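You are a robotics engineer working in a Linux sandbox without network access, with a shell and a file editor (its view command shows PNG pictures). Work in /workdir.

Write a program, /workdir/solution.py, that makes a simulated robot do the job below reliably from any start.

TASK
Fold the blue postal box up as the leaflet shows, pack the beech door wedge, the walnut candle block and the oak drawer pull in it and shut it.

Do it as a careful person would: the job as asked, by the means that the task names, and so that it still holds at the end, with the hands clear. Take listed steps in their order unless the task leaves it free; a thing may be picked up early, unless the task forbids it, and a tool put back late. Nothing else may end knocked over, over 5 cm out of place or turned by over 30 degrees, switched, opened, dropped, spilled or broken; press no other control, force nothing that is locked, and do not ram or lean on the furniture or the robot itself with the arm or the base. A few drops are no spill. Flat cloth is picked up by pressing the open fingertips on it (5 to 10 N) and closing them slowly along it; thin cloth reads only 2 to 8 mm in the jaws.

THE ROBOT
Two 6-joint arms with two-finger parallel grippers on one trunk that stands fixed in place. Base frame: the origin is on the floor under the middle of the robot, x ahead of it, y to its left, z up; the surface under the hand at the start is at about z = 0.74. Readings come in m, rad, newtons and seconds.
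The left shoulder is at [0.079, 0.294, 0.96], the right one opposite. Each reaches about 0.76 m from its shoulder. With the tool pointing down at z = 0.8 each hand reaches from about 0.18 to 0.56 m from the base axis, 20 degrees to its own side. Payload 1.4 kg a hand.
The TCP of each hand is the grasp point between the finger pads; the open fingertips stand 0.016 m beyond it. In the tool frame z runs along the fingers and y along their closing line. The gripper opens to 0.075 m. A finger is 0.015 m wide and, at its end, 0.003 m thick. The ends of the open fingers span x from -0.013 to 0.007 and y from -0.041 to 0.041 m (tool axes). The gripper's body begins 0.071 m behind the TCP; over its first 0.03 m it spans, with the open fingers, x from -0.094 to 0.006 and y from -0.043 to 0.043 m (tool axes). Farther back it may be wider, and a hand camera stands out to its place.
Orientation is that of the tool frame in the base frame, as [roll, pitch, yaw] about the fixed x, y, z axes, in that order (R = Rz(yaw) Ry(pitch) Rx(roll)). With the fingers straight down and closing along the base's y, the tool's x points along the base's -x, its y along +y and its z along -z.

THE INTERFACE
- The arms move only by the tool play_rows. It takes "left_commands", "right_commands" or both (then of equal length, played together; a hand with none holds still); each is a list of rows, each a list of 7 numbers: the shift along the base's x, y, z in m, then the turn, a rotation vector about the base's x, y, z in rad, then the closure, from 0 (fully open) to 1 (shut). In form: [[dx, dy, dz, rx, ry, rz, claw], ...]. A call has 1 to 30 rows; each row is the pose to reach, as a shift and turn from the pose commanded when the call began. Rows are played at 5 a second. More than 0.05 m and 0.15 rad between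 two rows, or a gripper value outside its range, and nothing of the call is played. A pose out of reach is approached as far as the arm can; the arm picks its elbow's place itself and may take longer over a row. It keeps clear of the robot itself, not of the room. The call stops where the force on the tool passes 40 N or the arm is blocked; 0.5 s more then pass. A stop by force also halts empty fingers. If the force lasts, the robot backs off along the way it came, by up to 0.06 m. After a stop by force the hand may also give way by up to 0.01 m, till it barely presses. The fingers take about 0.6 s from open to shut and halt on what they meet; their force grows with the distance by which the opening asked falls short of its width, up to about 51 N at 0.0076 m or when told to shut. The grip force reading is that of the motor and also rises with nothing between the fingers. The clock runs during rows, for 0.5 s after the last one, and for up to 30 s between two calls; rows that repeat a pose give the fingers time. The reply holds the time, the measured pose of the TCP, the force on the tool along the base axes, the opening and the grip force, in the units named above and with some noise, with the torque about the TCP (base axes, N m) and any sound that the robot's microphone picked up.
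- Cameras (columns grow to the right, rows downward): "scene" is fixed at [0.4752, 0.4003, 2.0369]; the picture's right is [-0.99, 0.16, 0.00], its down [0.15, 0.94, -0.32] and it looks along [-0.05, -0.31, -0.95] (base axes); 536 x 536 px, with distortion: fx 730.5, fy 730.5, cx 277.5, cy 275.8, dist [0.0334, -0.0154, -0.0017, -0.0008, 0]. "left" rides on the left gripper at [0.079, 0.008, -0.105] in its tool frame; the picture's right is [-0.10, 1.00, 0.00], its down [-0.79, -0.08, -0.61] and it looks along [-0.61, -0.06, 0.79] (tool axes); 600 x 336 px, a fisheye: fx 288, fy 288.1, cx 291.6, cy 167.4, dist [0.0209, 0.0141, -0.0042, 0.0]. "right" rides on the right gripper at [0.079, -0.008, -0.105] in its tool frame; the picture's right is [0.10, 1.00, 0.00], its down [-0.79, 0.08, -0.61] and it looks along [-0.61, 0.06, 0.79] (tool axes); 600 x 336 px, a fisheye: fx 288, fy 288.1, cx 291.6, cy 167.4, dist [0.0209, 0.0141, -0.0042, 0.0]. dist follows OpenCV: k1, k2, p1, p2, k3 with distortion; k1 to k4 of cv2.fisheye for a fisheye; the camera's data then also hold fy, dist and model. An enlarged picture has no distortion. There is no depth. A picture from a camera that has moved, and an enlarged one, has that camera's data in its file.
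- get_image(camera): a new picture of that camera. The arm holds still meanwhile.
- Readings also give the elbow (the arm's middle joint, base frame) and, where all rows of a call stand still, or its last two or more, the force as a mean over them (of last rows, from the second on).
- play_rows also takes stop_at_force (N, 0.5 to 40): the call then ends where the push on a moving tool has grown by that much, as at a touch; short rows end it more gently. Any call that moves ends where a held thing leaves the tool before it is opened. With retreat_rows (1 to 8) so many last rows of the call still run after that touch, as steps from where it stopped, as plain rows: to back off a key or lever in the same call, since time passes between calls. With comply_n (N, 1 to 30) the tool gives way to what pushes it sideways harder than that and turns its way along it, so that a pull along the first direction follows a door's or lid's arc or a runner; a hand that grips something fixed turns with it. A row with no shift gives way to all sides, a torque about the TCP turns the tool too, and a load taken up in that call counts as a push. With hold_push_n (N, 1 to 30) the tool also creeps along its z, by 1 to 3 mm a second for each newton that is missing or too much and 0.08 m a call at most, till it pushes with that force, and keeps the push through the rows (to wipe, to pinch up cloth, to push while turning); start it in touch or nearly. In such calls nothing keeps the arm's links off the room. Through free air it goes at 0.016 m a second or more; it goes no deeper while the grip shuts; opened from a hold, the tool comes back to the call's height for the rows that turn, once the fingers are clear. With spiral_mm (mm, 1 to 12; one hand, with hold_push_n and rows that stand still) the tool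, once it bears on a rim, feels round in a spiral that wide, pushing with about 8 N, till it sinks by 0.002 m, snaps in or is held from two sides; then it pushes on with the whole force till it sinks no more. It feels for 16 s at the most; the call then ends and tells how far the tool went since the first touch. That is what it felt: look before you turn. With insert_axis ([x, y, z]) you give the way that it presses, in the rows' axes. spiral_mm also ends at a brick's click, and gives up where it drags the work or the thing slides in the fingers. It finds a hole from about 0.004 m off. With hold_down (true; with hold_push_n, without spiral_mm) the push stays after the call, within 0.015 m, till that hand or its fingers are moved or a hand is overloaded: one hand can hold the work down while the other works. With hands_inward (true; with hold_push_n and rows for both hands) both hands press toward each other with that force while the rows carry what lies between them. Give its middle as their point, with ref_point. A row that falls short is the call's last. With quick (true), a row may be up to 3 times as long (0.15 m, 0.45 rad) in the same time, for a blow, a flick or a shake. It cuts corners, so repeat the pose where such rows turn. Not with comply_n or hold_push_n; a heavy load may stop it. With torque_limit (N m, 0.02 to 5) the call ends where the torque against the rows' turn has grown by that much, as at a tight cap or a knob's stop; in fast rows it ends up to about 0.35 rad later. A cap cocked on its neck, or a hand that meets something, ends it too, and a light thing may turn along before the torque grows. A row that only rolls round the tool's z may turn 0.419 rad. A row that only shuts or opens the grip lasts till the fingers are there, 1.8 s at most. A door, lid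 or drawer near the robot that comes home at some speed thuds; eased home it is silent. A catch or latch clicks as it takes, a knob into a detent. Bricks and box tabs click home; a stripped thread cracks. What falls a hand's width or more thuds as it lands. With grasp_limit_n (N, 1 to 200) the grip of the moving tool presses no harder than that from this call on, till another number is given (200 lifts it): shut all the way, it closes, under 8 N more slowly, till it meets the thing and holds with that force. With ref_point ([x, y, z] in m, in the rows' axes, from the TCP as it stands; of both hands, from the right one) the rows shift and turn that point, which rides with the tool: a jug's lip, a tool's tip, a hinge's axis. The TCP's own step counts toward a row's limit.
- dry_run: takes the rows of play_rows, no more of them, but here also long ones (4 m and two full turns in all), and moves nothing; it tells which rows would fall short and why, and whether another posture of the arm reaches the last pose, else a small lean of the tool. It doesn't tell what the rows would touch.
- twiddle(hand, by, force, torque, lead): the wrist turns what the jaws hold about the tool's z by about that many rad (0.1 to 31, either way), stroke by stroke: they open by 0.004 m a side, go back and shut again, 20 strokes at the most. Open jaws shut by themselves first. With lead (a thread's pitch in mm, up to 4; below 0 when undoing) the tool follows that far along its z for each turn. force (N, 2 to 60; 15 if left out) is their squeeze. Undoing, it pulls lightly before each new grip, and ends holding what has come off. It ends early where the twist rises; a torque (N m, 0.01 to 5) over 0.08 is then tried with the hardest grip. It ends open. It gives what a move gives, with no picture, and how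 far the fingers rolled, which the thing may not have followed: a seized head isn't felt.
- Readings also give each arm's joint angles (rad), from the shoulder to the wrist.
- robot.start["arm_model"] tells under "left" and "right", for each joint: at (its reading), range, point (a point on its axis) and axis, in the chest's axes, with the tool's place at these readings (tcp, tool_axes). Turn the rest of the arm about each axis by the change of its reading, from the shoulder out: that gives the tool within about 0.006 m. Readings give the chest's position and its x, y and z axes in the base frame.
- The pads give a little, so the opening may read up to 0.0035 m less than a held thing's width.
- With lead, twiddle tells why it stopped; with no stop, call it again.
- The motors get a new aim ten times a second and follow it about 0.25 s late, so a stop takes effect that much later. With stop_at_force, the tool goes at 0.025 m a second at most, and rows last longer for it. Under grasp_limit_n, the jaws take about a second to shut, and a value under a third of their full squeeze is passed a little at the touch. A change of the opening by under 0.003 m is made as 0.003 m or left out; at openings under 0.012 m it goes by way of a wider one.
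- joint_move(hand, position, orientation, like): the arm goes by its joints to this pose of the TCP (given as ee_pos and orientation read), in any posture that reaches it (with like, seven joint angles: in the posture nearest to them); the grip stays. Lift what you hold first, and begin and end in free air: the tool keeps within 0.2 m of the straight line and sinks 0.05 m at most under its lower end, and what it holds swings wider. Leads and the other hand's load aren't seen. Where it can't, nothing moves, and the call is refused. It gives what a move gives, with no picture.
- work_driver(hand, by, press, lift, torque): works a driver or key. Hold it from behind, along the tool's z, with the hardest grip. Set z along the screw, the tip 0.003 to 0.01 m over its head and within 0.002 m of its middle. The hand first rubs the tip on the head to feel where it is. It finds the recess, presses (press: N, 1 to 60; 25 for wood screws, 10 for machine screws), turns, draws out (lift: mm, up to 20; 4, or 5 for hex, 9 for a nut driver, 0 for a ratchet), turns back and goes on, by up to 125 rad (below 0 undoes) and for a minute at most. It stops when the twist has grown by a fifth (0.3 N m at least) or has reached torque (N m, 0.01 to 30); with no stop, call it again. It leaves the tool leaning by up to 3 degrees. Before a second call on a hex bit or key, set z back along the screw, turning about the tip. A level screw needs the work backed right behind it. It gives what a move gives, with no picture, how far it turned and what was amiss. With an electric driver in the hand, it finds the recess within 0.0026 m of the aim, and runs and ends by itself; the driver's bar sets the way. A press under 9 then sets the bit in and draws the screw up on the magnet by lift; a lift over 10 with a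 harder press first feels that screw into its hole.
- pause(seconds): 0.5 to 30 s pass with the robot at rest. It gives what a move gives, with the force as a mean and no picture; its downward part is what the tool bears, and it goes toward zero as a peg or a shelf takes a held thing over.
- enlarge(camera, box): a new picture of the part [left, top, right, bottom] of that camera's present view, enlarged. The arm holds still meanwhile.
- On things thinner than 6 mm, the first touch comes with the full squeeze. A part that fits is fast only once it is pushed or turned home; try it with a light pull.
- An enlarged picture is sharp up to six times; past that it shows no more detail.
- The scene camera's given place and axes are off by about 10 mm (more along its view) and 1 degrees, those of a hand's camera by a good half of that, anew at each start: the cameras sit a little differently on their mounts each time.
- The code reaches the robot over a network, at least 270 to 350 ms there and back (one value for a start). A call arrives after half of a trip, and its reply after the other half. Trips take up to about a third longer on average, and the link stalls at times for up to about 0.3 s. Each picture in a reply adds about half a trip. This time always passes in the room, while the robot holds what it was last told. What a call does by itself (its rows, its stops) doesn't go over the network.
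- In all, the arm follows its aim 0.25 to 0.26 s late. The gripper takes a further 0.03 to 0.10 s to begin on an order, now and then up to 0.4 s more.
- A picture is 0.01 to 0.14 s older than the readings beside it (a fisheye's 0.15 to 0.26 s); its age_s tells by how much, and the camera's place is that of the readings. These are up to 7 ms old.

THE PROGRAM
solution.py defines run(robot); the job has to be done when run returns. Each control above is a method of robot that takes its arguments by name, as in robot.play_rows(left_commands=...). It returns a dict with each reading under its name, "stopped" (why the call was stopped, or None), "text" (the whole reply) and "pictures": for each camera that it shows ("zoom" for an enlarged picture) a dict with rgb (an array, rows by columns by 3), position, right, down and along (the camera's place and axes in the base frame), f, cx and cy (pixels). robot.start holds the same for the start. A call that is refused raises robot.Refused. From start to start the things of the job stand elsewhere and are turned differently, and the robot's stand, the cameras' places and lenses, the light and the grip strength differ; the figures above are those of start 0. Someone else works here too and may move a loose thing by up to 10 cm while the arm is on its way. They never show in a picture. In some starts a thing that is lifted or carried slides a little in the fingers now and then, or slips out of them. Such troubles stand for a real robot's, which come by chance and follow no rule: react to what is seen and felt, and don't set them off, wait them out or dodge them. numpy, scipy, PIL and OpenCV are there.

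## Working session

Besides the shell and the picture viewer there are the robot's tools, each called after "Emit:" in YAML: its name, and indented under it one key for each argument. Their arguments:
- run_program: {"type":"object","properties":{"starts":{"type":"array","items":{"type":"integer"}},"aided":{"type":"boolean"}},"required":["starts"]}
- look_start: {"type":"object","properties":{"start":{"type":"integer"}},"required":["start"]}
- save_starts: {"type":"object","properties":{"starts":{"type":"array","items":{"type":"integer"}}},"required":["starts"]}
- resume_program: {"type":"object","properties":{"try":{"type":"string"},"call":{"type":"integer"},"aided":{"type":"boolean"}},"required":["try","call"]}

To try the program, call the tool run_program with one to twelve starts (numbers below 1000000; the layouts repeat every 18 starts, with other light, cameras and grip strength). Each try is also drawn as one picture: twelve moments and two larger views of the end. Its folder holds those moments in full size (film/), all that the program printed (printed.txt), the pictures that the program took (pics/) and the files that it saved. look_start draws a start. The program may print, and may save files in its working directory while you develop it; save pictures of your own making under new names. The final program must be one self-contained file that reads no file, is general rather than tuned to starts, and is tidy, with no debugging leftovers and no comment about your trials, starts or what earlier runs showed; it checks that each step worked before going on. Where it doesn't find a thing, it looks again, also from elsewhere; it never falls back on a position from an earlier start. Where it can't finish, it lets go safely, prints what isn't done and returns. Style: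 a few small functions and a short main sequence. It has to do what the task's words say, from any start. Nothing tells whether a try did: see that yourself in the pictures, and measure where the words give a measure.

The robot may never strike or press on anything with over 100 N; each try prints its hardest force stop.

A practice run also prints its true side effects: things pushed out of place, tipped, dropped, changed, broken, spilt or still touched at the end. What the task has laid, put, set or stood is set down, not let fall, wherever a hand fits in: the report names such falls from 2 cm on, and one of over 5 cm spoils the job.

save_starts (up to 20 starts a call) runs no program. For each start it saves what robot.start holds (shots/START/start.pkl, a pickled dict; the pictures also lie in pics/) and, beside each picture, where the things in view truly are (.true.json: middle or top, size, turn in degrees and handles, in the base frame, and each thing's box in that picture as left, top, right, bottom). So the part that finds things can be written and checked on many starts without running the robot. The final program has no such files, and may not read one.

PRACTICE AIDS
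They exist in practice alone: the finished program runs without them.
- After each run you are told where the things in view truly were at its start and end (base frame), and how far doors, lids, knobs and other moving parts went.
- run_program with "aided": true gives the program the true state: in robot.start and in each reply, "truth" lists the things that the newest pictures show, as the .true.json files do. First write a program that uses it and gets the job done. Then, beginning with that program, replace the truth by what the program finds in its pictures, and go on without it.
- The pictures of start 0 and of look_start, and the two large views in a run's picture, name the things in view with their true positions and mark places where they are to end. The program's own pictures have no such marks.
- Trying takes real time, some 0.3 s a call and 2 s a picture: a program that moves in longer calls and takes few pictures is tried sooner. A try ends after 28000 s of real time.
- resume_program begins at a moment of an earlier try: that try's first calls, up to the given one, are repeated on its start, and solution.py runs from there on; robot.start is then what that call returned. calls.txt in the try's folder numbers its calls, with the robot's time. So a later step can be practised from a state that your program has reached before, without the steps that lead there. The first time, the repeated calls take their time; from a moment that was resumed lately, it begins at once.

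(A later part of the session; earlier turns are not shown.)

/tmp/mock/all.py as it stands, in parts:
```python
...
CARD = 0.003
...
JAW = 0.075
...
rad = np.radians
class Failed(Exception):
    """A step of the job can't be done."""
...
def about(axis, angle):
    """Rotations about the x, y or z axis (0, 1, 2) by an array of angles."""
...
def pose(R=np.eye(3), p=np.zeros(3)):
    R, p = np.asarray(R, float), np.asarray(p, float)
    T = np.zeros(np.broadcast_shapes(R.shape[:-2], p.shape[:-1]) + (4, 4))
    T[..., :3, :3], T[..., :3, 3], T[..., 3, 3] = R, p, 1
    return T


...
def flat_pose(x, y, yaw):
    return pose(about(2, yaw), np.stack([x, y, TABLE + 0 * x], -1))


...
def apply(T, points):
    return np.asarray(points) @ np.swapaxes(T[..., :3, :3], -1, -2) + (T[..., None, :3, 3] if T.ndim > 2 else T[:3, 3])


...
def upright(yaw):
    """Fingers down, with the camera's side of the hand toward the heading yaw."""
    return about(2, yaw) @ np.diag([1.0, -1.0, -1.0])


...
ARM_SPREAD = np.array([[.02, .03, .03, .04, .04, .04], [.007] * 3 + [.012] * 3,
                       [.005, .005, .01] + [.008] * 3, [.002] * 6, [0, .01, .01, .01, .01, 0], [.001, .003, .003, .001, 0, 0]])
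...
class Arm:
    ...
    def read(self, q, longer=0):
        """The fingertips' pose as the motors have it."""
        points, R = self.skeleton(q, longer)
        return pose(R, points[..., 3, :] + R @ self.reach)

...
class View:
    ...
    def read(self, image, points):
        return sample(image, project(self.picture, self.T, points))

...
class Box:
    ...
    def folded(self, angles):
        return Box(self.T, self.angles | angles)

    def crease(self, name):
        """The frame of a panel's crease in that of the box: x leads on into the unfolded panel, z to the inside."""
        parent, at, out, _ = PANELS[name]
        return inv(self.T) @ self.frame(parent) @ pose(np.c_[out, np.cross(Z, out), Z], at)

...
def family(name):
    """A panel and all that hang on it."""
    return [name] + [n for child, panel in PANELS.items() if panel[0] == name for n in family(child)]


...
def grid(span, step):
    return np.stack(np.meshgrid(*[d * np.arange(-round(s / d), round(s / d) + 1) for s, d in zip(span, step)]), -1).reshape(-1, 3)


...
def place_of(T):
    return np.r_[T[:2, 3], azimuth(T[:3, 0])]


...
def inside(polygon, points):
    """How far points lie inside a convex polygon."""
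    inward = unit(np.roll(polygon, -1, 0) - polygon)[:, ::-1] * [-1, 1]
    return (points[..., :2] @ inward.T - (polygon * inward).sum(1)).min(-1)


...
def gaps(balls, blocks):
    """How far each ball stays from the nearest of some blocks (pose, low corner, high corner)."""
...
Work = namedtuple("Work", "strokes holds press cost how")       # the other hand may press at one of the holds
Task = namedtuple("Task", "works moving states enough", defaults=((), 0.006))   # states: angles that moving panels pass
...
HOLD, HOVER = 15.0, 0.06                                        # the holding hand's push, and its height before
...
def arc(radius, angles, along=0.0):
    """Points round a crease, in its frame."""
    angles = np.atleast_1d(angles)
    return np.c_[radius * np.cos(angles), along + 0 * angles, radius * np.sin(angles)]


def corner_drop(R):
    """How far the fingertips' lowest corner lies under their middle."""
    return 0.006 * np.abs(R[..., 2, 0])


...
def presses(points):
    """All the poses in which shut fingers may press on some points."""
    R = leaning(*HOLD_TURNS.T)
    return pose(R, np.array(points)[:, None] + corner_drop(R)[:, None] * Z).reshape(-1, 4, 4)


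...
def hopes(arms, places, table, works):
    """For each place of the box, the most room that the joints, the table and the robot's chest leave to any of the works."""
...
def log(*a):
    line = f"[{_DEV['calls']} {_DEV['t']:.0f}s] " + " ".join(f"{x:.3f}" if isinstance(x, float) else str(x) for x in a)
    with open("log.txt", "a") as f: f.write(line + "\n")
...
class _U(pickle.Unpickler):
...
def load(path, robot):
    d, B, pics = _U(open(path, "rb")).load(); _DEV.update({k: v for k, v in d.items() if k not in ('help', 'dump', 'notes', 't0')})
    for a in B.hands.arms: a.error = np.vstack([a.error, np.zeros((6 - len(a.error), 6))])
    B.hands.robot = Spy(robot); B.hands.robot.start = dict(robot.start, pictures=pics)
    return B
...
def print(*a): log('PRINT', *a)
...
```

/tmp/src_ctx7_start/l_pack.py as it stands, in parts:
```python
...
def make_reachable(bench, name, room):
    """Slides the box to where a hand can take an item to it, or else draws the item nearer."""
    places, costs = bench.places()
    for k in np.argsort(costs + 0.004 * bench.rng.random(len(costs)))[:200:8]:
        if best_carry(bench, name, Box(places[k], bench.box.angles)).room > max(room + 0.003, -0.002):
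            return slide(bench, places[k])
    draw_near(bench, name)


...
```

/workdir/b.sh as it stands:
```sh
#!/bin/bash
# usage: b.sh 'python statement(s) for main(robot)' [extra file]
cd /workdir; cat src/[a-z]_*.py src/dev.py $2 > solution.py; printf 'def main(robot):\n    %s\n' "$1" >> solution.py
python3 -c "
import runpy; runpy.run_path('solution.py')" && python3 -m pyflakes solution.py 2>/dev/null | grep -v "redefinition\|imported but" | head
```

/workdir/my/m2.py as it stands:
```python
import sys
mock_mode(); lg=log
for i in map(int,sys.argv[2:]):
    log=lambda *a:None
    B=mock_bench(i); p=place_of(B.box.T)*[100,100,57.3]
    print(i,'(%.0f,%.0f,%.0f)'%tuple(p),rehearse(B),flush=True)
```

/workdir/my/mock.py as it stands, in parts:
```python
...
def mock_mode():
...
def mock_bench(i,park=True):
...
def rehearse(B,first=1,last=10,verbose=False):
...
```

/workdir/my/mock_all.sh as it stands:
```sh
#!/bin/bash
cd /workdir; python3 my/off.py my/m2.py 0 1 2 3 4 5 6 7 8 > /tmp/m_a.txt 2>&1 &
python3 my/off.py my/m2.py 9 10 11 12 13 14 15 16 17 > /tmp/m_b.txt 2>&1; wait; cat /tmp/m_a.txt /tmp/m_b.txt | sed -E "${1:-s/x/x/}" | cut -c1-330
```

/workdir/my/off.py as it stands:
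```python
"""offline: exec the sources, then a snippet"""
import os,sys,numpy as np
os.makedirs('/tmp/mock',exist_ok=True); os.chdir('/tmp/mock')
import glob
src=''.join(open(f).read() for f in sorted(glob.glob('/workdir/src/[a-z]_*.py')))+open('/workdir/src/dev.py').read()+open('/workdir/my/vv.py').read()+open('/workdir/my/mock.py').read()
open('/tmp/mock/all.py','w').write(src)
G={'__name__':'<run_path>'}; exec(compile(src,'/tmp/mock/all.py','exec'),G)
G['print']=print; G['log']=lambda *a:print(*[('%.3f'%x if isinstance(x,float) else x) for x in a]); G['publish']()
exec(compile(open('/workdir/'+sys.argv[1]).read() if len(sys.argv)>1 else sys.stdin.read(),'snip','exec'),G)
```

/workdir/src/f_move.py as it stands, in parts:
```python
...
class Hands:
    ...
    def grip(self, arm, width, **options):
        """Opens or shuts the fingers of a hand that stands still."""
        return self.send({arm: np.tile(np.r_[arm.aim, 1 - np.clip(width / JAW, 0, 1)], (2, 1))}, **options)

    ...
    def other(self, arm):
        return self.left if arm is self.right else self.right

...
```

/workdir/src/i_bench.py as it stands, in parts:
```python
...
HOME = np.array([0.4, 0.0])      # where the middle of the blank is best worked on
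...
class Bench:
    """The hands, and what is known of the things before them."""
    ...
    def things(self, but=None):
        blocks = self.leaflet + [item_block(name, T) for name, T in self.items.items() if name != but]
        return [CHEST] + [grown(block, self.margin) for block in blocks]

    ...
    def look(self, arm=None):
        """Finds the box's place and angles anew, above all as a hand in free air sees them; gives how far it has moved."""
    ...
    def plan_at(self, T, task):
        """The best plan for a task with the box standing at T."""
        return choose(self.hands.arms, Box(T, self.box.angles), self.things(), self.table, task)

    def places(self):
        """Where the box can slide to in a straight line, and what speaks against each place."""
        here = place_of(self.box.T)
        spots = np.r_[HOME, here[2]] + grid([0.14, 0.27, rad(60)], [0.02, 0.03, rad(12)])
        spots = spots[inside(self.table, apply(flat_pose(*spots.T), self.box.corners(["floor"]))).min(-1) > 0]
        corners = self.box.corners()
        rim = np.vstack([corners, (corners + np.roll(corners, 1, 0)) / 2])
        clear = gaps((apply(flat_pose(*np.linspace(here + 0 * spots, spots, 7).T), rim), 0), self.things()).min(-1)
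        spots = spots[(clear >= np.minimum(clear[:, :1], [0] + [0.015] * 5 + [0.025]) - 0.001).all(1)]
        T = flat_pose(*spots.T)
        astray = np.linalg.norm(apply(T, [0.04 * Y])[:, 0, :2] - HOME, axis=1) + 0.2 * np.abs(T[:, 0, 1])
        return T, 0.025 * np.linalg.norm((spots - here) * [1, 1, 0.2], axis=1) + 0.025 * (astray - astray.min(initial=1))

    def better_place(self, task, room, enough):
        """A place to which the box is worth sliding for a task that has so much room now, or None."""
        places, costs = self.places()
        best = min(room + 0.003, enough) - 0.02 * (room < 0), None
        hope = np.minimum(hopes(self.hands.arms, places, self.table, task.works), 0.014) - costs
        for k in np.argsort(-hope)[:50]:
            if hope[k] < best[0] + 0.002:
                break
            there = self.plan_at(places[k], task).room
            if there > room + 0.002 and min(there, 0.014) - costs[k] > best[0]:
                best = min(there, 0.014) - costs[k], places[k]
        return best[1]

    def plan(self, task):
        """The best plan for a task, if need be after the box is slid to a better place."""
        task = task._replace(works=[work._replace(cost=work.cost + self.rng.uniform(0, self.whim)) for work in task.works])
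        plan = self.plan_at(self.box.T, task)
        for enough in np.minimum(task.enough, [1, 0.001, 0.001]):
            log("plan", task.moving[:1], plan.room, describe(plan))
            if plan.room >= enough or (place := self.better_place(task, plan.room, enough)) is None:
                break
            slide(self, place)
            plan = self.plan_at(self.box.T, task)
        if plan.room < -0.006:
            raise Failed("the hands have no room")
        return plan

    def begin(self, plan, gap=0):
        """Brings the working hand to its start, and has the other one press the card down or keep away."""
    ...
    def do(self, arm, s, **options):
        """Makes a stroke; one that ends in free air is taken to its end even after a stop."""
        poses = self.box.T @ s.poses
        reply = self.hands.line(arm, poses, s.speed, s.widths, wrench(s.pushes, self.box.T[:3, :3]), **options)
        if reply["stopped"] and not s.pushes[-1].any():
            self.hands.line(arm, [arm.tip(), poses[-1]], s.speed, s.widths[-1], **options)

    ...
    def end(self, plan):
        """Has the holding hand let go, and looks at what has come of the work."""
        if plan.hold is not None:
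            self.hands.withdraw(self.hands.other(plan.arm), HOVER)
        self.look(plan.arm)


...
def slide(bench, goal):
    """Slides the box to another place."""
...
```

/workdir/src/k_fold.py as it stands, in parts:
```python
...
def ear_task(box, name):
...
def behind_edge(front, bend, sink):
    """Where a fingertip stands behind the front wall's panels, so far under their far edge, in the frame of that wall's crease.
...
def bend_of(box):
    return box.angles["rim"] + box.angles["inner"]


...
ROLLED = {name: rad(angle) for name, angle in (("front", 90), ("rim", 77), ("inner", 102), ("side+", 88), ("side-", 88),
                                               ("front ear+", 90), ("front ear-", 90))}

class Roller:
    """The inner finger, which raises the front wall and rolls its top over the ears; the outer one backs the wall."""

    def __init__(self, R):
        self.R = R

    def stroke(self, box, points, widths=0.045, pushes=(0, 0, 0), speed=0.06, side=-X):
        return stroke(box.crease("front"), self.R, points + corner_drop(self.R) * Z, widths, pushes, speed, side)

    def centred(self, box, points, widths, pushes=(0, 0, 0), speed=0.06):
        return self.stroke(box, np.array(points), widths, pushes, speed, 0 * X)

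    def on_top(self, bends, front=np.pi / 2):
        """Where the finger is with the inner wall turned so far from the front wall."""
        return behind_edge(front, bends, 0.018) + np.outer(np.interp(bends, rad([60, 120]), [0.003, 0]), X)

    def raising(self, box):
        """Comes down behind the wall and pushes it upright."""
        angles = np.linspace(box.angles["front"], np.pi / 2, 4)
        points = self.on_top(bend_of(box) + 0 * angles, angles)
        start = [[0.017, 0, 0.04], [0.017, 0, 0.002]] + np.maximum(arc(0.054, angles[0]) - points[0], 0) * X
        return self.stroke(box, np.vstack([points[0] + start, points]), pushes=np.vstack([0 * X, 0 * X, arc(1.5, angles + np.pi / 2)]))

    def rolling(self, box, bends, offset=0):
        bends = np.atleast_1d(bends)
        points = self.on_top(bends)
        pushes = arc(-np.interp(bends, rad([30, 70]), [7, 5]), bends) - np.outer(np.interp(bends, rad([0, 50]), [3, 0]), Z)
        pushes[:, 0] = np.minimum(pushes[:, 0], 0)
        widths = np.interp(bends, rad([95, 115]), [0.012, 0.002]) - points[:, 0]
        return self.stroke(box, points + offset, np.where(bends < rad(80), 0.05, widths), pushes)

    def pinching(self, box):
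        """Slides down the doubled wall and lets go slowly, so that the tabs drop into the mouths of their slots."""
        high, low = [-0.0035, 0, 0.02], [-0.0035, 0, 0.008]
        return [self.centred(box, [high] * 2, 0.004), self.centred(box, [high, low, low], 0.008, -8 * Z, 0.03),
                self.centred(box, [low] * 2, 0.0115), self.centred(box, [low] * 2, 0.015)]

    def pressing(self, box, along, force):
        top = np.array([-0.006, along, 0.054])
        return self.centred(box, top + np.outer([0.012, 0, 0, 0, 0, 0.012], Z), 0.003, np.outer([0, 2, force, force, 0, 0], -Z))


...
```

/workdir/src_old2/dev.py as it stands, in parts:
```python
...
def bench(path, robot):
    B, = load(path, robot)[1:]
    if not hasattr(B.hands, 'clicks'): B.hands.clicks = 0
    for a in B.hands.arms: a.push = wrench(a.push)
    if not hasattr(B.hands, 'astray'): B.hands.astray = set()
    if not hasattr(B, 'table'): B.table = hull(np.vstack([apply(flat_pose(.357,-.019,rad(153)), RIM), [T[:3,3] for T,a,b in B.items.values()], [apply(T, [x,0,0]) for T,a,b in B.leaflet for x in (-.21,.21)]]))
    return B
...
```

View /workdir/my/top0.png

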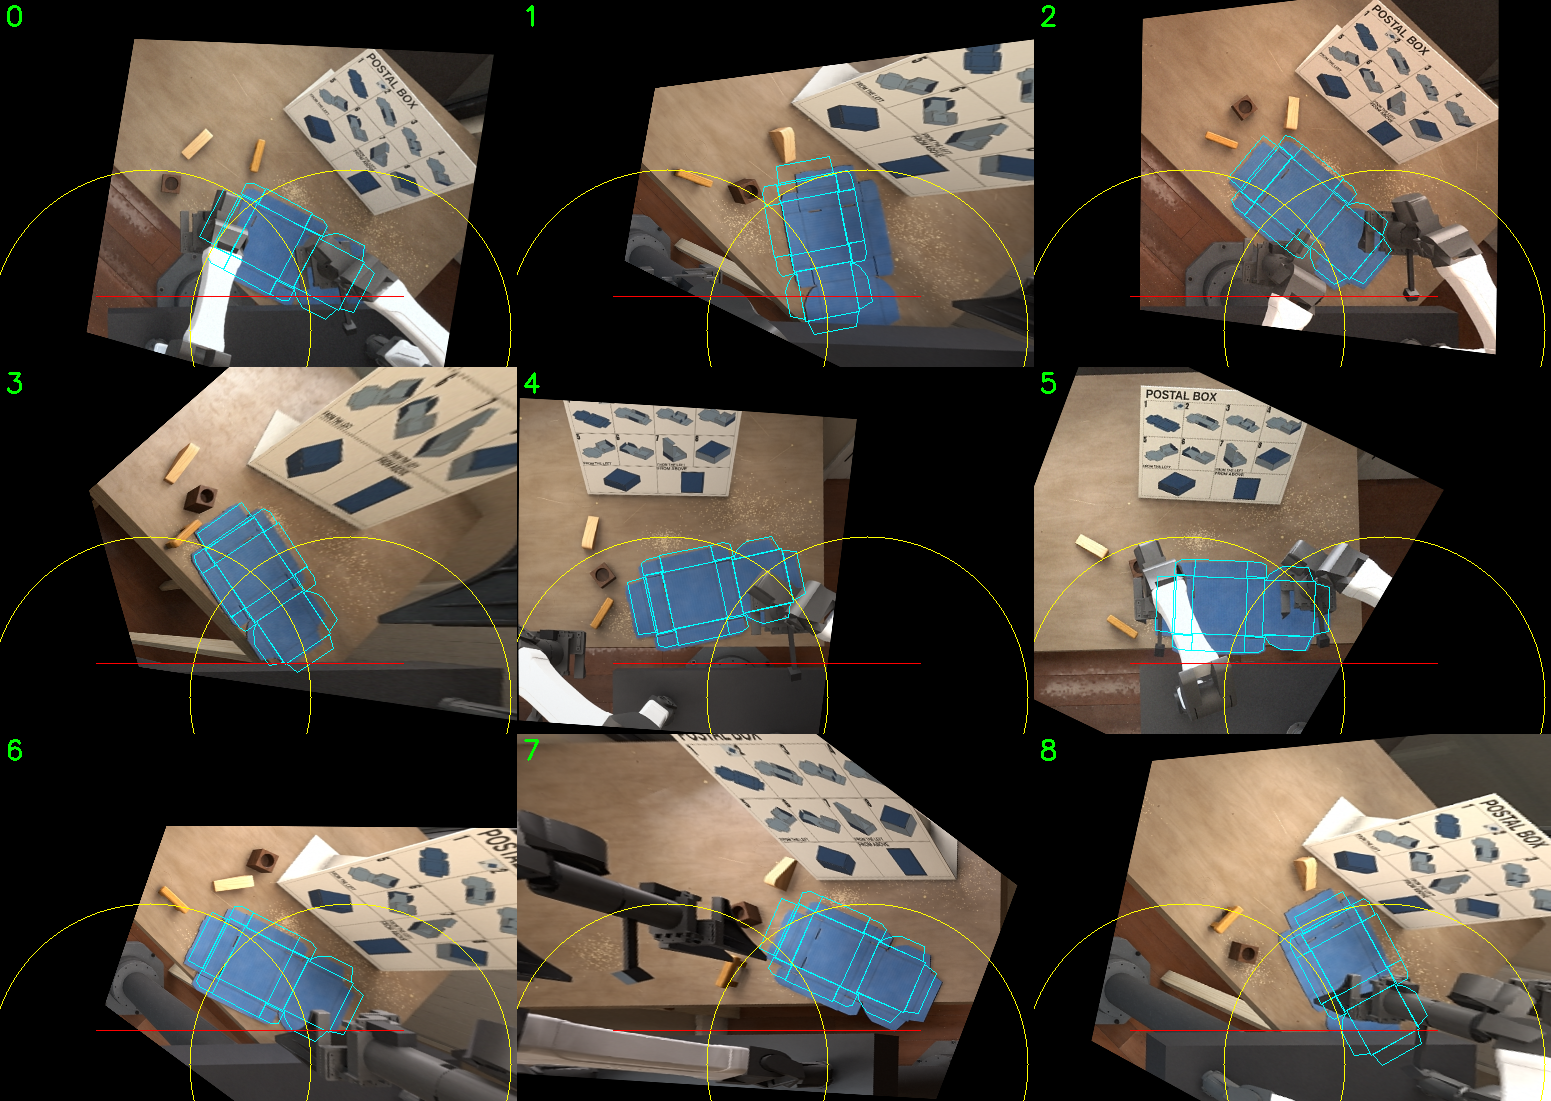

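```bash
cd /workdir; python3 - <<'E'
s=open('src/k_fold.py').read()
i=s.index('class Roller:')
s=s[:i]+'''class Roller:
    """The inner finger raises the front wall and rolls its top over the ears, while the outer one backs the wall."""

    def __init__(self, R, anew):
        self.R, self.lean = R, rad(26) * anew       # anew: the top is bent over from an earlier try

    def stroke(self, box, points, widths, pushes=(0, 0, 0), speed=0.06, side=0 * X, lean=0.0):
        return stroke(box.crease("front"), about(1, lean) @ self.R, np.array(points) + corner_drop(self.R) * Z, widths, pushes, speed, side)

    def on_top(self, bends, front=np.pi / 2):
        """Where the inner finger is with the inner wall turned so far from the front wall."""
        return behind_edge(front, bends, 0.018) + np.outer(np.interp(bends, rad([60, 120]), [0.003, 0]), X)

    def raising(self, box):
        """Comes down behind the wall and pushes it upright; over a bent top, the inner finger has to be lifted after that."""
        angles = np.linspace(box.angles["front"], np.pi / 2, 4)
        if self.lean:
            x = arc(0.0508, angles)[:, 0]
            points = np.c_[np.r_[x[0] + [0.016, 0.016], x[1:] + 0.002, 0.002, 0.002], np.zeros(7), [0.11] + [0.036] * 6]
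            return self.stroke(box, points, [JAW] * 6 + [0.046], np.outer([0, 0, 2, 3, 4, 4, 4], -X), side=X, lean=self.lean * (np.arange(7) > 4))
        points = self.on_top(bend_of(box) + 0 * angles, angles)
        start = [[0.017, 0, 0.04], [0.017, 0, 0.002]] + np.maximum(arc(0.054, angles[0]) - points[0], 0) * X
        return self.stroke(box, np.vstack([points[0] + start, points]), 0.045, np.vstack([0 * X, 0 * X, arc(1.5, angles + np.pi / 2)]), side=-X)

    def rolling(self, box, bend, height, offset=0):
        """From the given height of the inner finger on; the outer one closes in only once it is below the wall's top."""
        lean = np.clip((height - 0.036) / 0.04, 0, self.lean)
        low = height - 0.04 * lean < 0.043
        bend = min(bend, rad(160 if low else 120))
        point = self.on_top(bend)
        push = arc(-np.interp(bend, rad([30, 70]), [7, 5]), bend) - np.interp(bend, rad([0, 50]), [3, 0]) * Z
        width = (0.002 - point[0, 0]) / np.cos(lean) if low else 0.05
        return self.stroke(box, point + offset, width, np.minimum(push, [0, 0, 9]), side=-X, lean=lean), point[0]

    def pinching(self, box):
        """Slides down the doubled wall and lets go slowly, so that the tabs drop into the mouths of their slots."""
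        high, low = [-0.0035, 0, 0.024], [-0.0035, 0, 0.008]
        return [self.stroke(box, [high] * 2, 0.004), self.stroke(box, [high, low, low], 0.008, -8 * Z, 0.03),
                self.stroke(box, [low] * 2, 0.0115, -2 * Z), self.stroke(box, [low] * 2, 0.015)]

    def leaving(self, box):
        return self.stroke(box, np.outer([0.01, 0.015, 0.02, 0.09], Z), [0.03, 0.05, 0.07, 0.07], speed=0.08)

    def pressing(self, box, along, force):
        top = np.array([-0.006, along, 0.054])
        return self.stroke(box, top + np.outer([0.012, 0, 0, 0, 0, 0.012], Z), 0.003, np.outer([0, 2, force, force, 0, 0], -Z))


def roll_task(box):
    holds = presses([[u, v, CARD] for v in (0.05, 0.11, 0.18, 0.26) for u in (0, 0.02, -0.02)])
    rollers = [Roller(upright(yaw) @ about(1, pitch), bend_of(box) > rad(60)) for yaw in (np.pi / 2, -np.pi / 2) for pitch in rad([0, 15, -15, 30, -30])]
    return Task([Work([roller.raising(box), *(roller.rolling(box, bend, 0.04)[0] for bend in rad([90, 160])), roller.leaving(box)],
                      holds, np.array([0, -4.2, -HOLD]), abs(roller.R[2, 0]) / 140, roller) for roller in rollers],
                family("front"), [{"front": a, "rim": b, "inner": b} for a, b in rad([[45, 0], [90, 0], [90, 25], [90, 50]])])


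def roll_over(bench, arm, roller):
    """Turns the inner wall down over the ears and pinches it upright."""
    box, bends = bench.box, rad(np.arange(181))
    offset, bend, place = np.zeros(3), bend_of(box), roller.on_top(bend_of(box))[0]
    bench.do(arm, roller.raising(box), hold=HOLD)
    for _ in range(10):
        s, goal = roller.rolling(box, bend + rad(25), place[2], offset)
        bench.do(arm, s, hold=HOLD)
        place = bench.place(arm, "front", -1) * [1, 0, 1]
        offset = np.clip(offset + 0.5 * (goal - place), -0.018, 0.01)
        bend = bends[np.linalg.norm(roller.on_top(bends) - place, axis=1).argmin()]
        log("   bend", np.degrees(bend), "offset", offset * 1e3)
        if bend > rad(132):
            bench.hands.grip(arm, 0.004)
            for s in roller.pinching(box):
                bench.do(arm, s, hold=10)
            break
    bench.do(arm, roller.leaving(box), hold=10)
    bench.box = box.folded({name: ROLLED[name] for name in ("front", "rim", "inner")})
    bench.guesses = [ROLLED] + [{"front": f, "rim": b, "inner": b} for f in rad(np.arange(36, 76, 3)) for b in rad(np.arange(0, 58, 3))]
    bench.look(arm)


def roll_front(bench):
    """Rolls the front wall's top over the ears, and presses on it till both tabs have clicked home."""
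    plan = bench.plan(roll_task(bench.box))
    arm, roller = plan.arm, plan.work.how
    bench.begin(plan)
    if bench.box.angles["front"] < rad(80):
        roll_over(bench, arm, roller)
        bench.hands.clicks *= bench.box.angles["front"] > rad(80)
    for along, force in ((0, 16), (0.045, 24), (-0.045, 24), (0, 30)):
        if bench.hands.clicks < 2 and bench.box.angles["front"] > rad(80):
            bench.do(arm, roller.pressing(bench.box, along, force), hold=10)
    bench.end(plan)
    if bench.hands.clicks < 2 or bench.box.angles["front"] < rad(80):
        raise Failed("the inner wall's tabs don't click home")
'''
open('src/k_fold.py','w').write(s)
E
./b.sh 'auto(robot)'; time my/mock_all.sh
```

```text
0 (32,-5,152) | 19 -2 S(38,0,176) 19 | 19 19 15 19 13 18 | 19 | 12 | 20 8 -1 S(42,3,176) 13 | 5 | o2 | b3 | w10 | 19 t=667 calls=223 cpu=7
1 (38,-14,101) | 20 20 | 8 18 -3 S(36,-9,113) 14 -4 S(32,-6,173) 18 19 | 16 | 9 | 17 -1000 S(34,0,-151) 14 -13 S(44,-3,161) 14 | -3 S(42,-3,173) 16 | o9 | b-15 D16 b-6 S(38,-3,-175) b2 | w10 | 18 t=742 calls=242 cpu=18
2 (46,-3,140) | 17 -4 S(44,-3,140) 16 | 19 17 6 -9 S(44,0,176) 17 4 S(44,0,-172) 15 | 19 | 17 | 20 13 -1000 S(42,0,164) 16 | -3 S(44,0,176) 16 | o-103 D15 o9 | b-55 D16 b9 | w-45 D9 w10 | 19 t=742 calls=246 cpu=25
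3 (44,-1,124) | 19 11 | 18 16 -1 S(42,0,160) 16 5 S(42,-3,172) 19 -1 S(40,-3,-176) 19 | 18 | 13 | 20 -2 S(44,0,172) 13 4 S(42,0,160) 17 | -8 S(44,0,172) 14 | o9 | b-19 D14 b5 | w2 | 18 t=720 calls=243 cpu=16
4 (36,22,-168) | 9 -3 S(42,9,-180) 17 | 19 17 6 -1000 S(44,3,156) 16 -6 S(42,9,-180) 16 | 18 | 17 | -9 S(46,12,156) 14 -1000 S(50,18,168) 14 10 | -1000 S(46,6,180) 15 | o9 | b9 | w10 | 18 t=709 calls=238 cpu=10
5 (33,19,178) | 9 -5 S(38,9,178) 20 | 19 17 9 17 -5 S(36,3,178) 14 17 | 19 | 8 | -1000 S(40,18,178) 14 -3 S(38,15,166) 14 -1000 S(46,21,178) 14 | -1000 S(42,3,178) 16 | o9 | b9 | w10 | 18 t=731 calls=246 cpu=9
6 (36,-2,153) | 19 -2 S(42,3,153) 15 | 19 18 8 -12 S(42,6,153) 14 -1000 S(36,0,153) 18 | 14 | 16 | 5 S(40,3,165) 16 8 3 S(42,3,165) 13 | -8 S(38,0,165) -0 | o9 | b-1 | w-16 D17 w9 | 17 t=714 calls=243 cpu=21
7 (40,-18,156) | 19 15 | 18 11 -1000 S(46,-18,180) 13 -1000 S(42,-15,-168) 13 | 19 | 6 | 20 17 -1000 S(44,-6,168) 5 | 14 | o9 | b-13 D19 b5 | w9 | 18 t=662 calls=216 cpu=12
8 (38,-20,119) | 19 20 | 3 S(36,-18,143) 12 16 12 -1000 S(42,-9,143) 11 | 14 | 11 | 7 3 S(46,-6,155) 16 6 | -2 S(42,-3,179) 14 | o9 | b-2 | w10 | 19 t=661 calls=220 cpu=9
9 (36,-18,-146) | 1 S(38,-15,-170) 12 2 S(36,-18,178) 10 | 20 8 5 S(38,-18,178) 11 14 -9 S(42,-12,-158) 17 | -7 S(42,-15,-170) 13 | 3 S(42,-15,178) 13 | 20 -6 S(36,-18,178) 3 -1000 S(42,-9,-170) 13 | 16 | o9 | b7 | w5 | 17 t=740 calls=250 cpu=15
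10 (39,-12,150) | 19 17 | 18 16 14 -2 S(42,-12,138) 10 -1000 S(32,-12,162) 12 | 13 | 16 | -1000 S(44,0,150) 16 16 1 S(44,-3,162) 14 | -2 S(38,-12,162) 11 | o8 | b5 | w-45 D14 w9 | 16 t=716 calls=237 cpu=20
11 (44,-8,125) | 19 12 | 16 15 -2 S(44,-6,149) 16 3 S(44,-6,161) 20 -1000 S(36,-12,149) 11 | 14 | 16 | -1000 S(46,-3,149) 15 17 2 S(48,-3,161) 14 | -1 S(50,0,173) 16 | o-62 D24 o3 | b-105 D-3 b-7 D6 b-9 S(40,-9,149) b10 | w-4 | 16 t=768 calls=257 cpu=26
12 (52,-25,163) | 12 -1000 S(42,-15,163) 9 | 19 12 -14 S(48,-9,175) 12 -1000 S(40,-24,151) 12 | 14 | -17 S(42,-15,175) 11 | 20 -6 S(48,-9,151) 16 1 S(52,-12,151) 13 | 2 S(48,-9,163) 14 | o5 | b-9 D10 b-10 S(46,-9,151) b9 | w-38 D14 w5 | 16 t=728 calls=251 cpu=24
13 (35,-13,121) | 19 20 | 15 -11 S(40,-6,73) 16 16 16 12 17 | 9 | -1000 S(40,-3,37) 17 | -1000 S(38,-12,25) 16 -1000 S(42,-15,25) 13 -2 S(40,-18,13) 9 | -1000 S(30,-6,-11) 8 | o-18 S(34,-3,13) o0 | b10 | w9 | 15 t=754 calls=253 cpu=17
14 (35,-13,130) | 19 20 | 11 2 S(36,-18,142) 12 11 -1000 S(36,-9,106) 14 18 | -1 S(36,-9,94) 14 | -12 S(38,-6,70) 11 | -1000 S(40,-21,34) 20 -14 S(42,-27,22) 17 10 | -53 S(32,-27,-26) -3 | o-10 S(34,-15,-2) o-1 | b10 | w-4 | 18 t=760 calls=252 cpu=17
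15 (39,-14,162) | 19 14 | 19 13 -1000 S(40,-3,138) 12 -1000 S(32,-12,174) 17 | 12 | 14 | 17 -15 S(44,-3,162) 13 6 | -2 S(42,-3,174) 16 | o9 | b-207 D12 b6 | w5 | 18 t=671 calls=222 cpu=14
16 (42,-12,143) | 19 17 | 16 17 11 4 S(42,-9,155) 15 -1000 S(36,-12,155) 12 | 15 | 16 | -10 S(42,-6,179) 20 -3 S(46,0,179) 16 -9 S(44,3,155) 17 | -1000 S(46,0,179) 17 | o8 | b-7 D10 b-8 S(44,-3,167) b10 | w-20 D16 w9 | 19 t=743 calls=252 cpu=20
17 (34,-17,138) | 19 -1 S(42,-12,174) 19 | 19 16 1 S(44,-6,150) 17 -1000 S(38,-15,150) 12 | 14 | 16 | 17 -1000 S(44,-9,-174) 14 -1000 S(46,-6,150) 17 | -7 S(46,-6,174) 16 | o5 | b-11 S(38,-15,-150) b3 | w-9 D10 w8 | -2 S(44,-9,-174) 16 t=734 calls=247 cpu=18
real	2m54.756s
user	4m51.257s
sys	0m11.023s
```

```bash
cd /workdir; grep -n "def grid" -A6 src/*.py; grep -n "def place_of" -A3 src/*.py; python3 - <<'E'
def sub(f,a,b,n=1):
    s=open(f).read(); assert s.count(a)>=1,(f,a); assert n==0 or s.count(a)==n,(f,a,s.count(a)); open(f,'w').write(s.replace(a,b))
f='src/i_bench.py'
s=open(f).read()
i=s.index('    def places(self):'); j=s.index('    def better_place')
s=s[:i]+'''    def free_ways(self, starts, ends):
        """Whether the box can slide in a straight line from each of some places (x, y, yaw) to the other."""
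        corners = self.box.corners()
        rim = np.vstack([corners, (corners + np.roll(corners, 1, 0)) / 2])
        clear = gaps((apply(flat_pose(*np.linspace(starts, ends, 7).T), rim), 0), self.things()).min(-1)
        return (clear >= np.minimum(clear[:, :1], [0] + [0.015] * 5 + [0.025]) - 0.001).all(1)

    def places(self):
        """Where the box can slide to, what speaks against each place, and the first stop on the way there."""
        here = place_of(self.box.T)
        spots = np.r_[HOME, here[2]] + grid([0.14, 0.27, rad(72)], [0.02, 0.03, rad(12)])
        spots = spots[inside(self.table, apply(flat_pose(*spots.T), self.box.corners(["floor"]))).min(-1) > 0]
        spots = spots[gaps((apply(flat_pose(*spots.T), self.box.corners()), 0), self.things()).min(-1) > 0.015]
        direct = self.free_ways(here, spots)
        stops, ways = spots.copy(), np.where(direct, np.linalg.norm((spots - here) * [1, 1, 0.2], axis=1), np.inf)
        for k in self.rng.permutation(np.flatnonzero(direct))[:12]:
            onward = 0.15 + ways[k] + np.linalg.norm((spots - spots[k]) * [1, 1, 0.2], axis=1)
            better = np.flatnonzero(onward < ways)
            better = better[self.free_ways(spots[k], spots[better])]
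            stops[better], ways[better] = spots[k], onward[better]
        T, stops, ways = (values[ways < np.inf] for values in (flat_pose(*spots.T), flat_pose(*stops.T), ways))
        astray = np.linalg.norm(apply(T, [0.04 * Y])[:, 0, :2] - HOME, axis=1) + 0.2 * np.abs(T[:, 0, 1])
        return T, 0.025 * (ways + astray - astray.min(initial=1)), stops

'''+s[j:]
open(f,'w').write(s)
sub(f,'''        """A place to which the box is worth sliding for a task that has so much room now, or None."""
        places, costs = self.places()''','''        """Where the box is worth sliding next for a task that has so much room now, or None."""
        places, costs, stops = self.places()''')
sub(f,'best = min(there, 0.014) - costs[k], places[k]','best = min(there, 0.014) - costs[k], stops[k]')
sub(f,'np.minimum(task.enough, [1, 0.001, 0.001])','np.minimum(task.enough, [1, 0.001, 0.001, 0.001])')
f='src/l_pack.py'
sub(f,'places, costs = bench.places()','places, costs, stops = bench.places()')
sub(f,'return slide(bench, places[k])','return slide(bench, stops[k])')
E
python3 my/off.py <<'E'
d,B,pics=_U(open('/workdir/runs/061_start8/ck_1.pkl','rb')).load()
v=_U(open('/workdir/runs/061_start8/look_0179.pkl','rb')).load()
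B.box=v[5]
t=ear_task(B.box,'back ear+')
t0=time.time(); P,c,S=B.places(); print(len(P),time.time()-t0); h=hopes(B.hands.arms,P,B.table,t.works); print(time.time()-t0)
for k in np.argsort(-h+c)[:8]: print(place_of(P[k])*[1,1,57.3], place_of(S[k])*[1,1,57.3], h[k].round(4), c[k].round(4), B.plan_at(P[k],t).room)
print(place_of(B.better_place(t,-1,.006)))
E
```

```text
src/e_see.py:8:def grid(span, step):
src/e_see.py-9-    return np.stack(np.meshgrid(*[d * np.arange(-round(s / d), round(s / d) + 1) for s, d in zip(span, step)]), -1).reshape(-1, 3)
src/e_see.py-10-
src/e_see.py-11-
src/e_see.py-12-def search(score, places, step, rounds=4, keep=6):
src/e_see.py-13-    """The place (x, y, yaw) with the best score, sought on ever finer grids round the best of some places."""
src/e_see.py-14-    for k in range(1, rounds + 2):
src/e_see.py:21:def place_of(T):
src/e_see.py-22-    return np.r_[T[:2, 3], azimuth(T[:3, 0])]
src/e_see.py-23-
src/e_see.py-24-
79 0.4742562770843506
0.5558245182037354
[  0.4    -0.03  109.721] [  0.36   -0.18  145.724] 0.0161 0.0126 0.00998390584501049
[ 0.38 -0.09 97.72] [  0.36   -0.18  121.722] 0.0176 0.0141 0.016250160954880334
[ 0.38 -0.12 97.72] [  0.36   -0.18  121.722] 0.0176 0.0143 0.016216222282656463
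[ 0.36 -0.09 97.72] [  0.36   -0.18  121.722] 0.0176 0.0144 0.016250160954880334
[ 0.34 -0.06 97.72] [  0.36   -0.18  145.724] 0.0164 0.0146 0.01636906182940044
[  0.4    -0.09  133.723] [  0.36   -0.18  145.724] 0.0117 0.0108 0.010156640827941455
[ 0.36 -0.12 97.72] [  0.34   -0.15  157.725] 0.0147 0.0141 0.014729108690466447
[ 0.34 -0.09 97.72] [  0.36   -0.18  145.724] 0.0146 0.0147 0.013948187551358454
[ 0.38  -0.15   2.543]
```

```bash
cd /workdir; cat > my/m3.py <<'E'
import sys
mock_mode(); lg=log; look0=Bench.look
def look(B,arm=None):
    B.box.T=B.box.T@pose(about(2,R.normal()*.005),np.r_[R.normal(size=2)*.001,0]); return look0(B,arm)
Bench.look=look
for job in sys.argv[2:]:
    i,seed=map(int,job.split(':')); R=np.random.default_rng(100*i+seed)
    log=lambda *a:None
    B=mock_bench(i); B.rng=R
    for a in B.hands.arms: a.error=R.normal(size=(6,6))*ARM_SPREAD*.8
    print(job,rehearse(B),flush=True)
E
sed -i 's/for arm in B.hands.arms: pass//' my/mock.py
./b.sh 'auto(robot)'; python3 my/off.py my/m3.py 8:0 && (nohup python3 my/off.py my/m3.py $(for s in 1 2 3 4; do for i in $(seq 0 17); do echo -n "$i:$s "; done; done) > /tmp/m3.txt 2>&1 &)
```

```text
8:0 | 20 20 | 3 -3 S(34,-12,167) 19 9 16 -1000 S(36,-18,143) -1000 S(36,-12,94) 15 15 | 7 | -1000 S(38,-6,71) 14 | -1000 S(46,-3,142) 17 17 -0 S(48,-3,154) 17 | -13 S(46,-6,165) 15 | o2 | b4 | w10 | 18 t=769 calls=257 cpu=13
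```

Emit:
run_program:
  starts: [1,2,3,4,5,7,8,9,11,12,14,17]
  aided: true

```text
start 1: the program ran to its end; ended at 805 s after 361 calls; force stops 0; side effects: none; picture: runs/062_start1/film.png
truly, at the start (base frame, m): blue postal box middle [0.38, -0.143, 0.741], turned 101.0 degrees; beech door wedge middle [0.633, 0.01, 0.754], turned -156.0 degrees; blue postal box inside top [0.378, -0.143, 0.743], turned 101.0 degrees; walnut candle block middle [0.5, 0.126, 0.754], turned -155.0 degrees; oak drawer pull middle [0.536, 0.276, 0.754], turned -110.0 degrees; blue postal box back wall middle [0.275, -0.163, 0.741], turned to -0.0 degrees (shut 90.0, open 0.0); blue postal box right back ear middle [0.255, -0.053, 0.741], turned to 0.0 degrees (shut 90.0, open 0.0); blue postal box right side middle [0.359, -0.033, 0.741], turned to 0.0 degrees (shut 90.0, open 0.0); blue postal box lid middle [0.174, -0.181, 0.741], turned to 0.0 degrees (shut 90.0, open 0.0); blue postal box right lid wing middle [0.152, -0.082, 0.741], turned to 0.0 degrees (shut 90.0, open 0.0); blue postal box left back ear middle [0.295, -0.273, 0.741], turned to 0.0 degrees (shut 90.0, open 0.0); blue postal box left side middle [0.4, -0.253, 0.741], turned to 0.0 degrees (shut 90.0, open 0.0); blue postal box front wall middle [0.485, -0.124, 0.741], turned to -0.0 degrees (shut 90.0, open 0.0); blue postal box right front ear middle [0.465, -0.013, 0.741], turned to -0.0 degrees (shut 90.0, open 0.0); blue postal box wall top middle [0.514, -0.118, 0.741], turned to -0.0 degrees (shut 90.0, open 0.0); blue postal box left lid wing middle [0.19, -0.282, 0.741], turned to 0.0 degrees (shut 90.0, open 0.0)
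truly, at the end (base frame, m): blue postal box middle [0.401, -0.027, 0.741], turned 48.0 degrees; beech door wedge middle [0.659, 0.017, 0.754], turned -157.0 degrees; blue postal box inside top [0.4, -0.025, 0.743], turned 48.0 degrees; walnut candle block middle [0.5, 0.132, 0.754], turned -161.0 degrees; oak drawer pull middle [0.536, 0.276, 0.754], turned -110.0 degrees; blue postal box inner wall middle [0.466, -0.086, 0.796], turned to 71.9 degrees (shut 90.0, open 0.0); blue postal box right back ear middle [0.383, 0.072, 0.77], turned to 88.3 degrees (shut 90.0, open 0.0); blue postal box wall top middle [0.484, -0.103, 0.785], turned to 38.1 degrees (shut 90.0, open 0.0); blue postal box front wall middle [0.473, -0.092, 0.762], turned to 52.1 degrees (shut 90.0, open 0.0); blue postal box back wall middle [0.321, 0.046, 0.741], turned to 0.0 degrees (shut 90.0, open 0.0); blue postal box left front ear middle [0.418, -0.125, 0.771], turned to 88.2 degrees (shut 90.0, open 0.0); blue postal box right front ear middle [0.5, -0.036, 0.77], turned to 88.2 degrees (shut 90.0, open 0.0); blue postal box right lid wing middle [0.312, 0.192, 0.742], turned to 0.2 degrees (shut 90.0, open 0.0); blue postal box lid middle [0.246, 0.114, 0.741], turned to -0.0 degrees (shut 90.0, open 0.0); blue postal box left back ear middle [0.299, -0.017, 0.77], turned to 83.1 degrees (shut 90.0, open 0.0); blue postal box right side middle [0.461, 0.039, 0.767], turned to 84.1 degrees (shut 90.0, open 0.0)
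truly, parts that move: blue postal box back wall turns from 90 (shut) to 0 (open) degrees: -0 at the start, -4.7 to 3 on the way, 0 at the end; blue postal box right back ear turns from 90 (shut) to 0 (open) degrees: 0 at the start, -12.6 to 156.3 on the way, 88.3 at the end; blue postal box right side turns from 90 (shut) to 0 (open) degrees: 0 at the start, 0 to 140.7 on the way, 84.1 at the end; blue postal box lid turns from 90 (shut) to 0 (open) degrees: 0 at the start, -0.4 to 2.9 on the way, -0 at the end; blue postal box right lid wing turns from 90 (shut) to 0 (open) degrees: 0 at the start, -0.4 to 0.2 on the way, 0.2 at the end; blue postal box left back ear turns from 90 (shut) to 0 (open) degrees: 0 at the start, -7.7 to 144.4 on the way, 83.1 at the end; blue postal box left side turns from 90 (shut) to 0 (open) degrees: 0 at the start, 0 to 138.3 on the way, 88 at the end; blue postal box front wall turns from 90 (shut) to 0 (open) degrees: -0 at the start, -1.2 to 91.1 on the way, 52.1 at the end

start 2: the program ran to its end; ended at 689 s after 321 calls; force stops 0; side effects: none; picture: runs/062_start2/film.png
truly, at the start (base frame, m): blue postal box middle [0.459, -0.03, 0.741], turned 140.0 degrees; beech door wedge middle [0.726, -0.023, 0.754], turned -10.0 degrees; blue postal box inside top [0.458, -0.031, 0.743], turned 140.0 degrees; walnut candle block middle [0.742, 0.121, 0.754], turned -53.0 degrees; oak drawer pull middle [0.644, 0.191, 0.754], turned -111.0 degrees; blue postal box lid middle [0.323, -0.189, 0.741], turned to 0.0 degrees (shut 90.0, open 0.0); blue postal box back wall middle [0.389, -0.111, 0.741], turned to -0.0 degrees (shut 90.0, open 0.0); blue postal box left lid wing middle [0.398,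 -0.257, 0.741], turned to 0.0 degrees (shut 90.0, open 0.0); blue postal box left back ear middle [0.475, -0.184, 0.741], turned to 0.0 degrees (shut 90.0, open 0.0); blue postal box right lid wing middle [0.244, -0.126, 0.741], turned to 0.0 degrees (shut 90.0, open 0.0); blue postal box right back ear middle [0.304, -0.038, 0.741], turned to 0.0 degrees (shut 90.0, open 0.0); blue postal box lid flap middle [0.26, -0.263, 0.741], turned to 0.0 degrees (shut 90.0, open 0.0); blue postal box right side middle [0.373, 0.043, 0.741], turned to 0.0 degrees (shut 90.0, open 0.0); blue postal box left side middle [0.544, -0.102, 0.741], turned to 0.0 degrees (shut 90.0, open 0.0); blue postal box right front ear middle [0.443, 0.125, 0.741], turned to -0.0 degrees (shut 90.0, open 0.0); blue postal box front wall middle [0.528, 0.052, 0.741], turned to -0.0 degrees (shut 90.0, open 0.0)
truly, at the end (base frame, m): blue postal box middle [0.432, -0.001, 0.742], turned -172.0 degrees; beech door wedge middle [0.726, -0.023, 0.754], turned -10.0 degrees; blue postal box inside top [0.432, -0.002, 0.743], turned -172.0 degrees; walnut candle block middle [0.742, 0.121, 0.754], turned -53.0 degrees; oak drawer pull middle [0.644, 0.191, 0.754], turned -111.0 degrees; blue postal box inner wall middle [0.42, 0.086, 0.795], turned to 63.7 degrees (shut 90.0, open 0.0); blue postal box wall top middle [0.416, 0.11, 0.785], turned to 48.9 degrees (shut 90.0, open 0.0); blue postal box back wall middle [0.447, -0.107, 0.741], turned to -0.0 degrees (shut 90.0, open 0.0); blue postal box right back ear middle [0.382, -0.087, 0.77], turned to 89.4 degrees (shut 90.0, open 0.0); blue postal box left back ear middle [0.504, -0.073, 0.77], turned to 82.5 degrees (shut 90.0, open 0.0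); blue postal box front wall middle [0.419, 0.096, 0.762], turned to 52.3 degrees (shut 90.0, open 0.0); blue postal box right front ear middle [0.361, 0.07, 0.77], turned to 87.7 degrees (shut 90.0, open 0.0); blue postal box left front ear middle [0.481, 0.086, 0.771], turned to 88.0 degrees (shut 90.0, open 0.0); blue postal box lid middle [0.461, -0.208, 0.741], turned to 0.0 degrees (shut 90.0, open 0.0); blue postal box right side middle [0.343, -0.013, 0.767], turned to 82.8 degrees (shut 90.0, open 0.0); blue postal box right lid wing middle [0.361, -0.225, 0.742], turned to 0.2 degrees (shut 90.0, open 0.0)
truly, parts that move: blue postal box lid turns from 90 (shut) to 0 (open) degrees: 0 at the start, -0.2 to 1.3 on the way, 0 at the end; blue postal box back wall turns from 90 (shut) to 0 (open) degrees: -0 at the start, -1.7 to 1.1 on the way, -0 at the end; blue postal box left lid wing turns from 90 (shut) to 0 (open) degrees: 0 at the start, 0 to 0.6 on the way, 0.5 at the end; blue postal box left back ear turns from 90 (shut) to 0 (open) degrees: 0 at the start, -7.1 to 142.8 on the way, 82.5 at the end; blue postal box right lid wing turns from 90 (shut) to 0 (open) degrees: 0 at the start, 0 to 0.2 on the way, 0.2 at the end; blue postal box right back ear turns from 90 (shut) to 0 (open) degrees: 0 at the start, -3.3 to 154.1 on the way, 89.4 at the end; blue postal box lid flap turns from 90 (shut) to 0 (open) degrees: 0 at the start, 0 to 0.2 on the way, 0.2 at the end; blue postal box right side turns from 90 (shut) to 0 (open) degrees: 0 at the start, 0 to 136.2 on the way, 82.8 at the end

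start 3: the program ran to its end; ended at 674 s after 315 calls; force stops 0; side effects: none; picture: runs/062_start3/film.png
truly, at the start (base frame, m): blue postal box middle [0.441, -0.014, 0.741], turned 124.0 degrees; beech door wedge middle [0.748, 0.218, 0.754], turned 150.0 degrees; blue postal box inside top [0.44, -0.015, 0.743], turned 124.0 degrees; walnut candle block middle [0.643, 0.159, 0.754], turned 165.0 degrees; oak drawer pull middle [0.536, 0.213, 0.754], turned -47.0 degrees; blue postal box back wall middle [0.352, -0.074, 0.741], turned to -0.0 degrees (shut 90.0, open 0.0); blue postal box lid middle [0.268, -0.131, 0.741], turned to 0.0 degrees (shut 90.0, open 0.0); blue postal box right back ear middle [0.29, 0.019, 0.741], turned to 0.0 degrees (shut 90.0, open 0.0); blue postal box right lid wing middle [0.208, -0.048, 0.741], turned to 0.0 degrees (shut 90.0, open 0.0); blue postal box left back ear middle [0.415, -0.166, 0.741], turned to 0.0 degrees (shut 90.0, open 0.0); blue postal box left lid wing middle [0.322, -0.217, 0.741], turned to 0.0 degrees (shut 90.0, open 0.0); blue postal box lid flap middle [0.187, -0.185, 0.741], turned to 0.0 degrees (shut 90.0, open 0.0); blue postal box right side middle [0.378, 0.079, 0.741], turned to 0.0 degrees (shut 90.0, open 0.0); blue postal box left side middle [0.504, -0.107, 0.741], turned to 0.0 degrees (shut 90.0, open 0.0); blue postal box right front ear middle [0.468, 0.139, 0.741], turned to -0.0 degrees (shut 90.0, open 0.0); blue postal box front wall middle [0.53, 0.046, 0.741], turned to -0.0 degrees (shut 90.0, open 0.0)
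truly, at the end (base frame, m): blue postal box middle [0.4, -0.027, 0.742], turned -178.0 degrees; beech door wedge middle [0.748, 0.218, 0.754], turned 150.0 degrees; blue postal box inside top [0.4, -0.029, 0.743], turned -178.0 degrees; walnut candle block middle [0.643, 0.159, 0.754], turned 165.0 degrees; oak drawer pull middle [0.536, 0.213, 0.754], turned -47.0 degrees; blue postal box inner wall middle [0.397, 0.062, 0.796], turned to 72.5 degrees (shut 90.0, open 0.0); blue postal box wall top middle [0.396, 0.086, 0.785], turned to 37.8 degrees (shut 90.0, open 0.0); blue postal box back wall middle [0.404, -0.135, 0.741], turned to -0.0 degrees (shut 90.0, open 0.0); blue postal box front wall middle [0.397, 0.07, 0.762], turned to 52.0 degrees (shut 90.0, open 0.0); blue postal box right back ear middle [0.34, -0.11, 0.772], turned to 84.8 degrees (shut 90.0, open 0.0); blue postal box left back ear middle [0.465, -0.107, 0.77], turned to 82.4 degrees (shut 90.0, open 0.0); blue postal box left front ear middle [0.458, 0.054, 0.77], turned to 88.1 degrees (shut 90.0, open 0.0); blue postal box right front ear middle [0.335, 0.05, 0.772], turned to 87.7 degrees (shut 90.0, open 0.0); blue postal box lid middle [0.408, -0.236, 0.741], turned to 0.0 degrees (shut 90.0, open 0.0); blue postal box left side middle [0.49, -0.024, 0.767], turned to 82.8 degrees (shut 90.0, open 0.0); blue postal box right side middle [0.309, -0.031, 0.767], turned to 79.7 degrees (shut 90.0, open 0.0)
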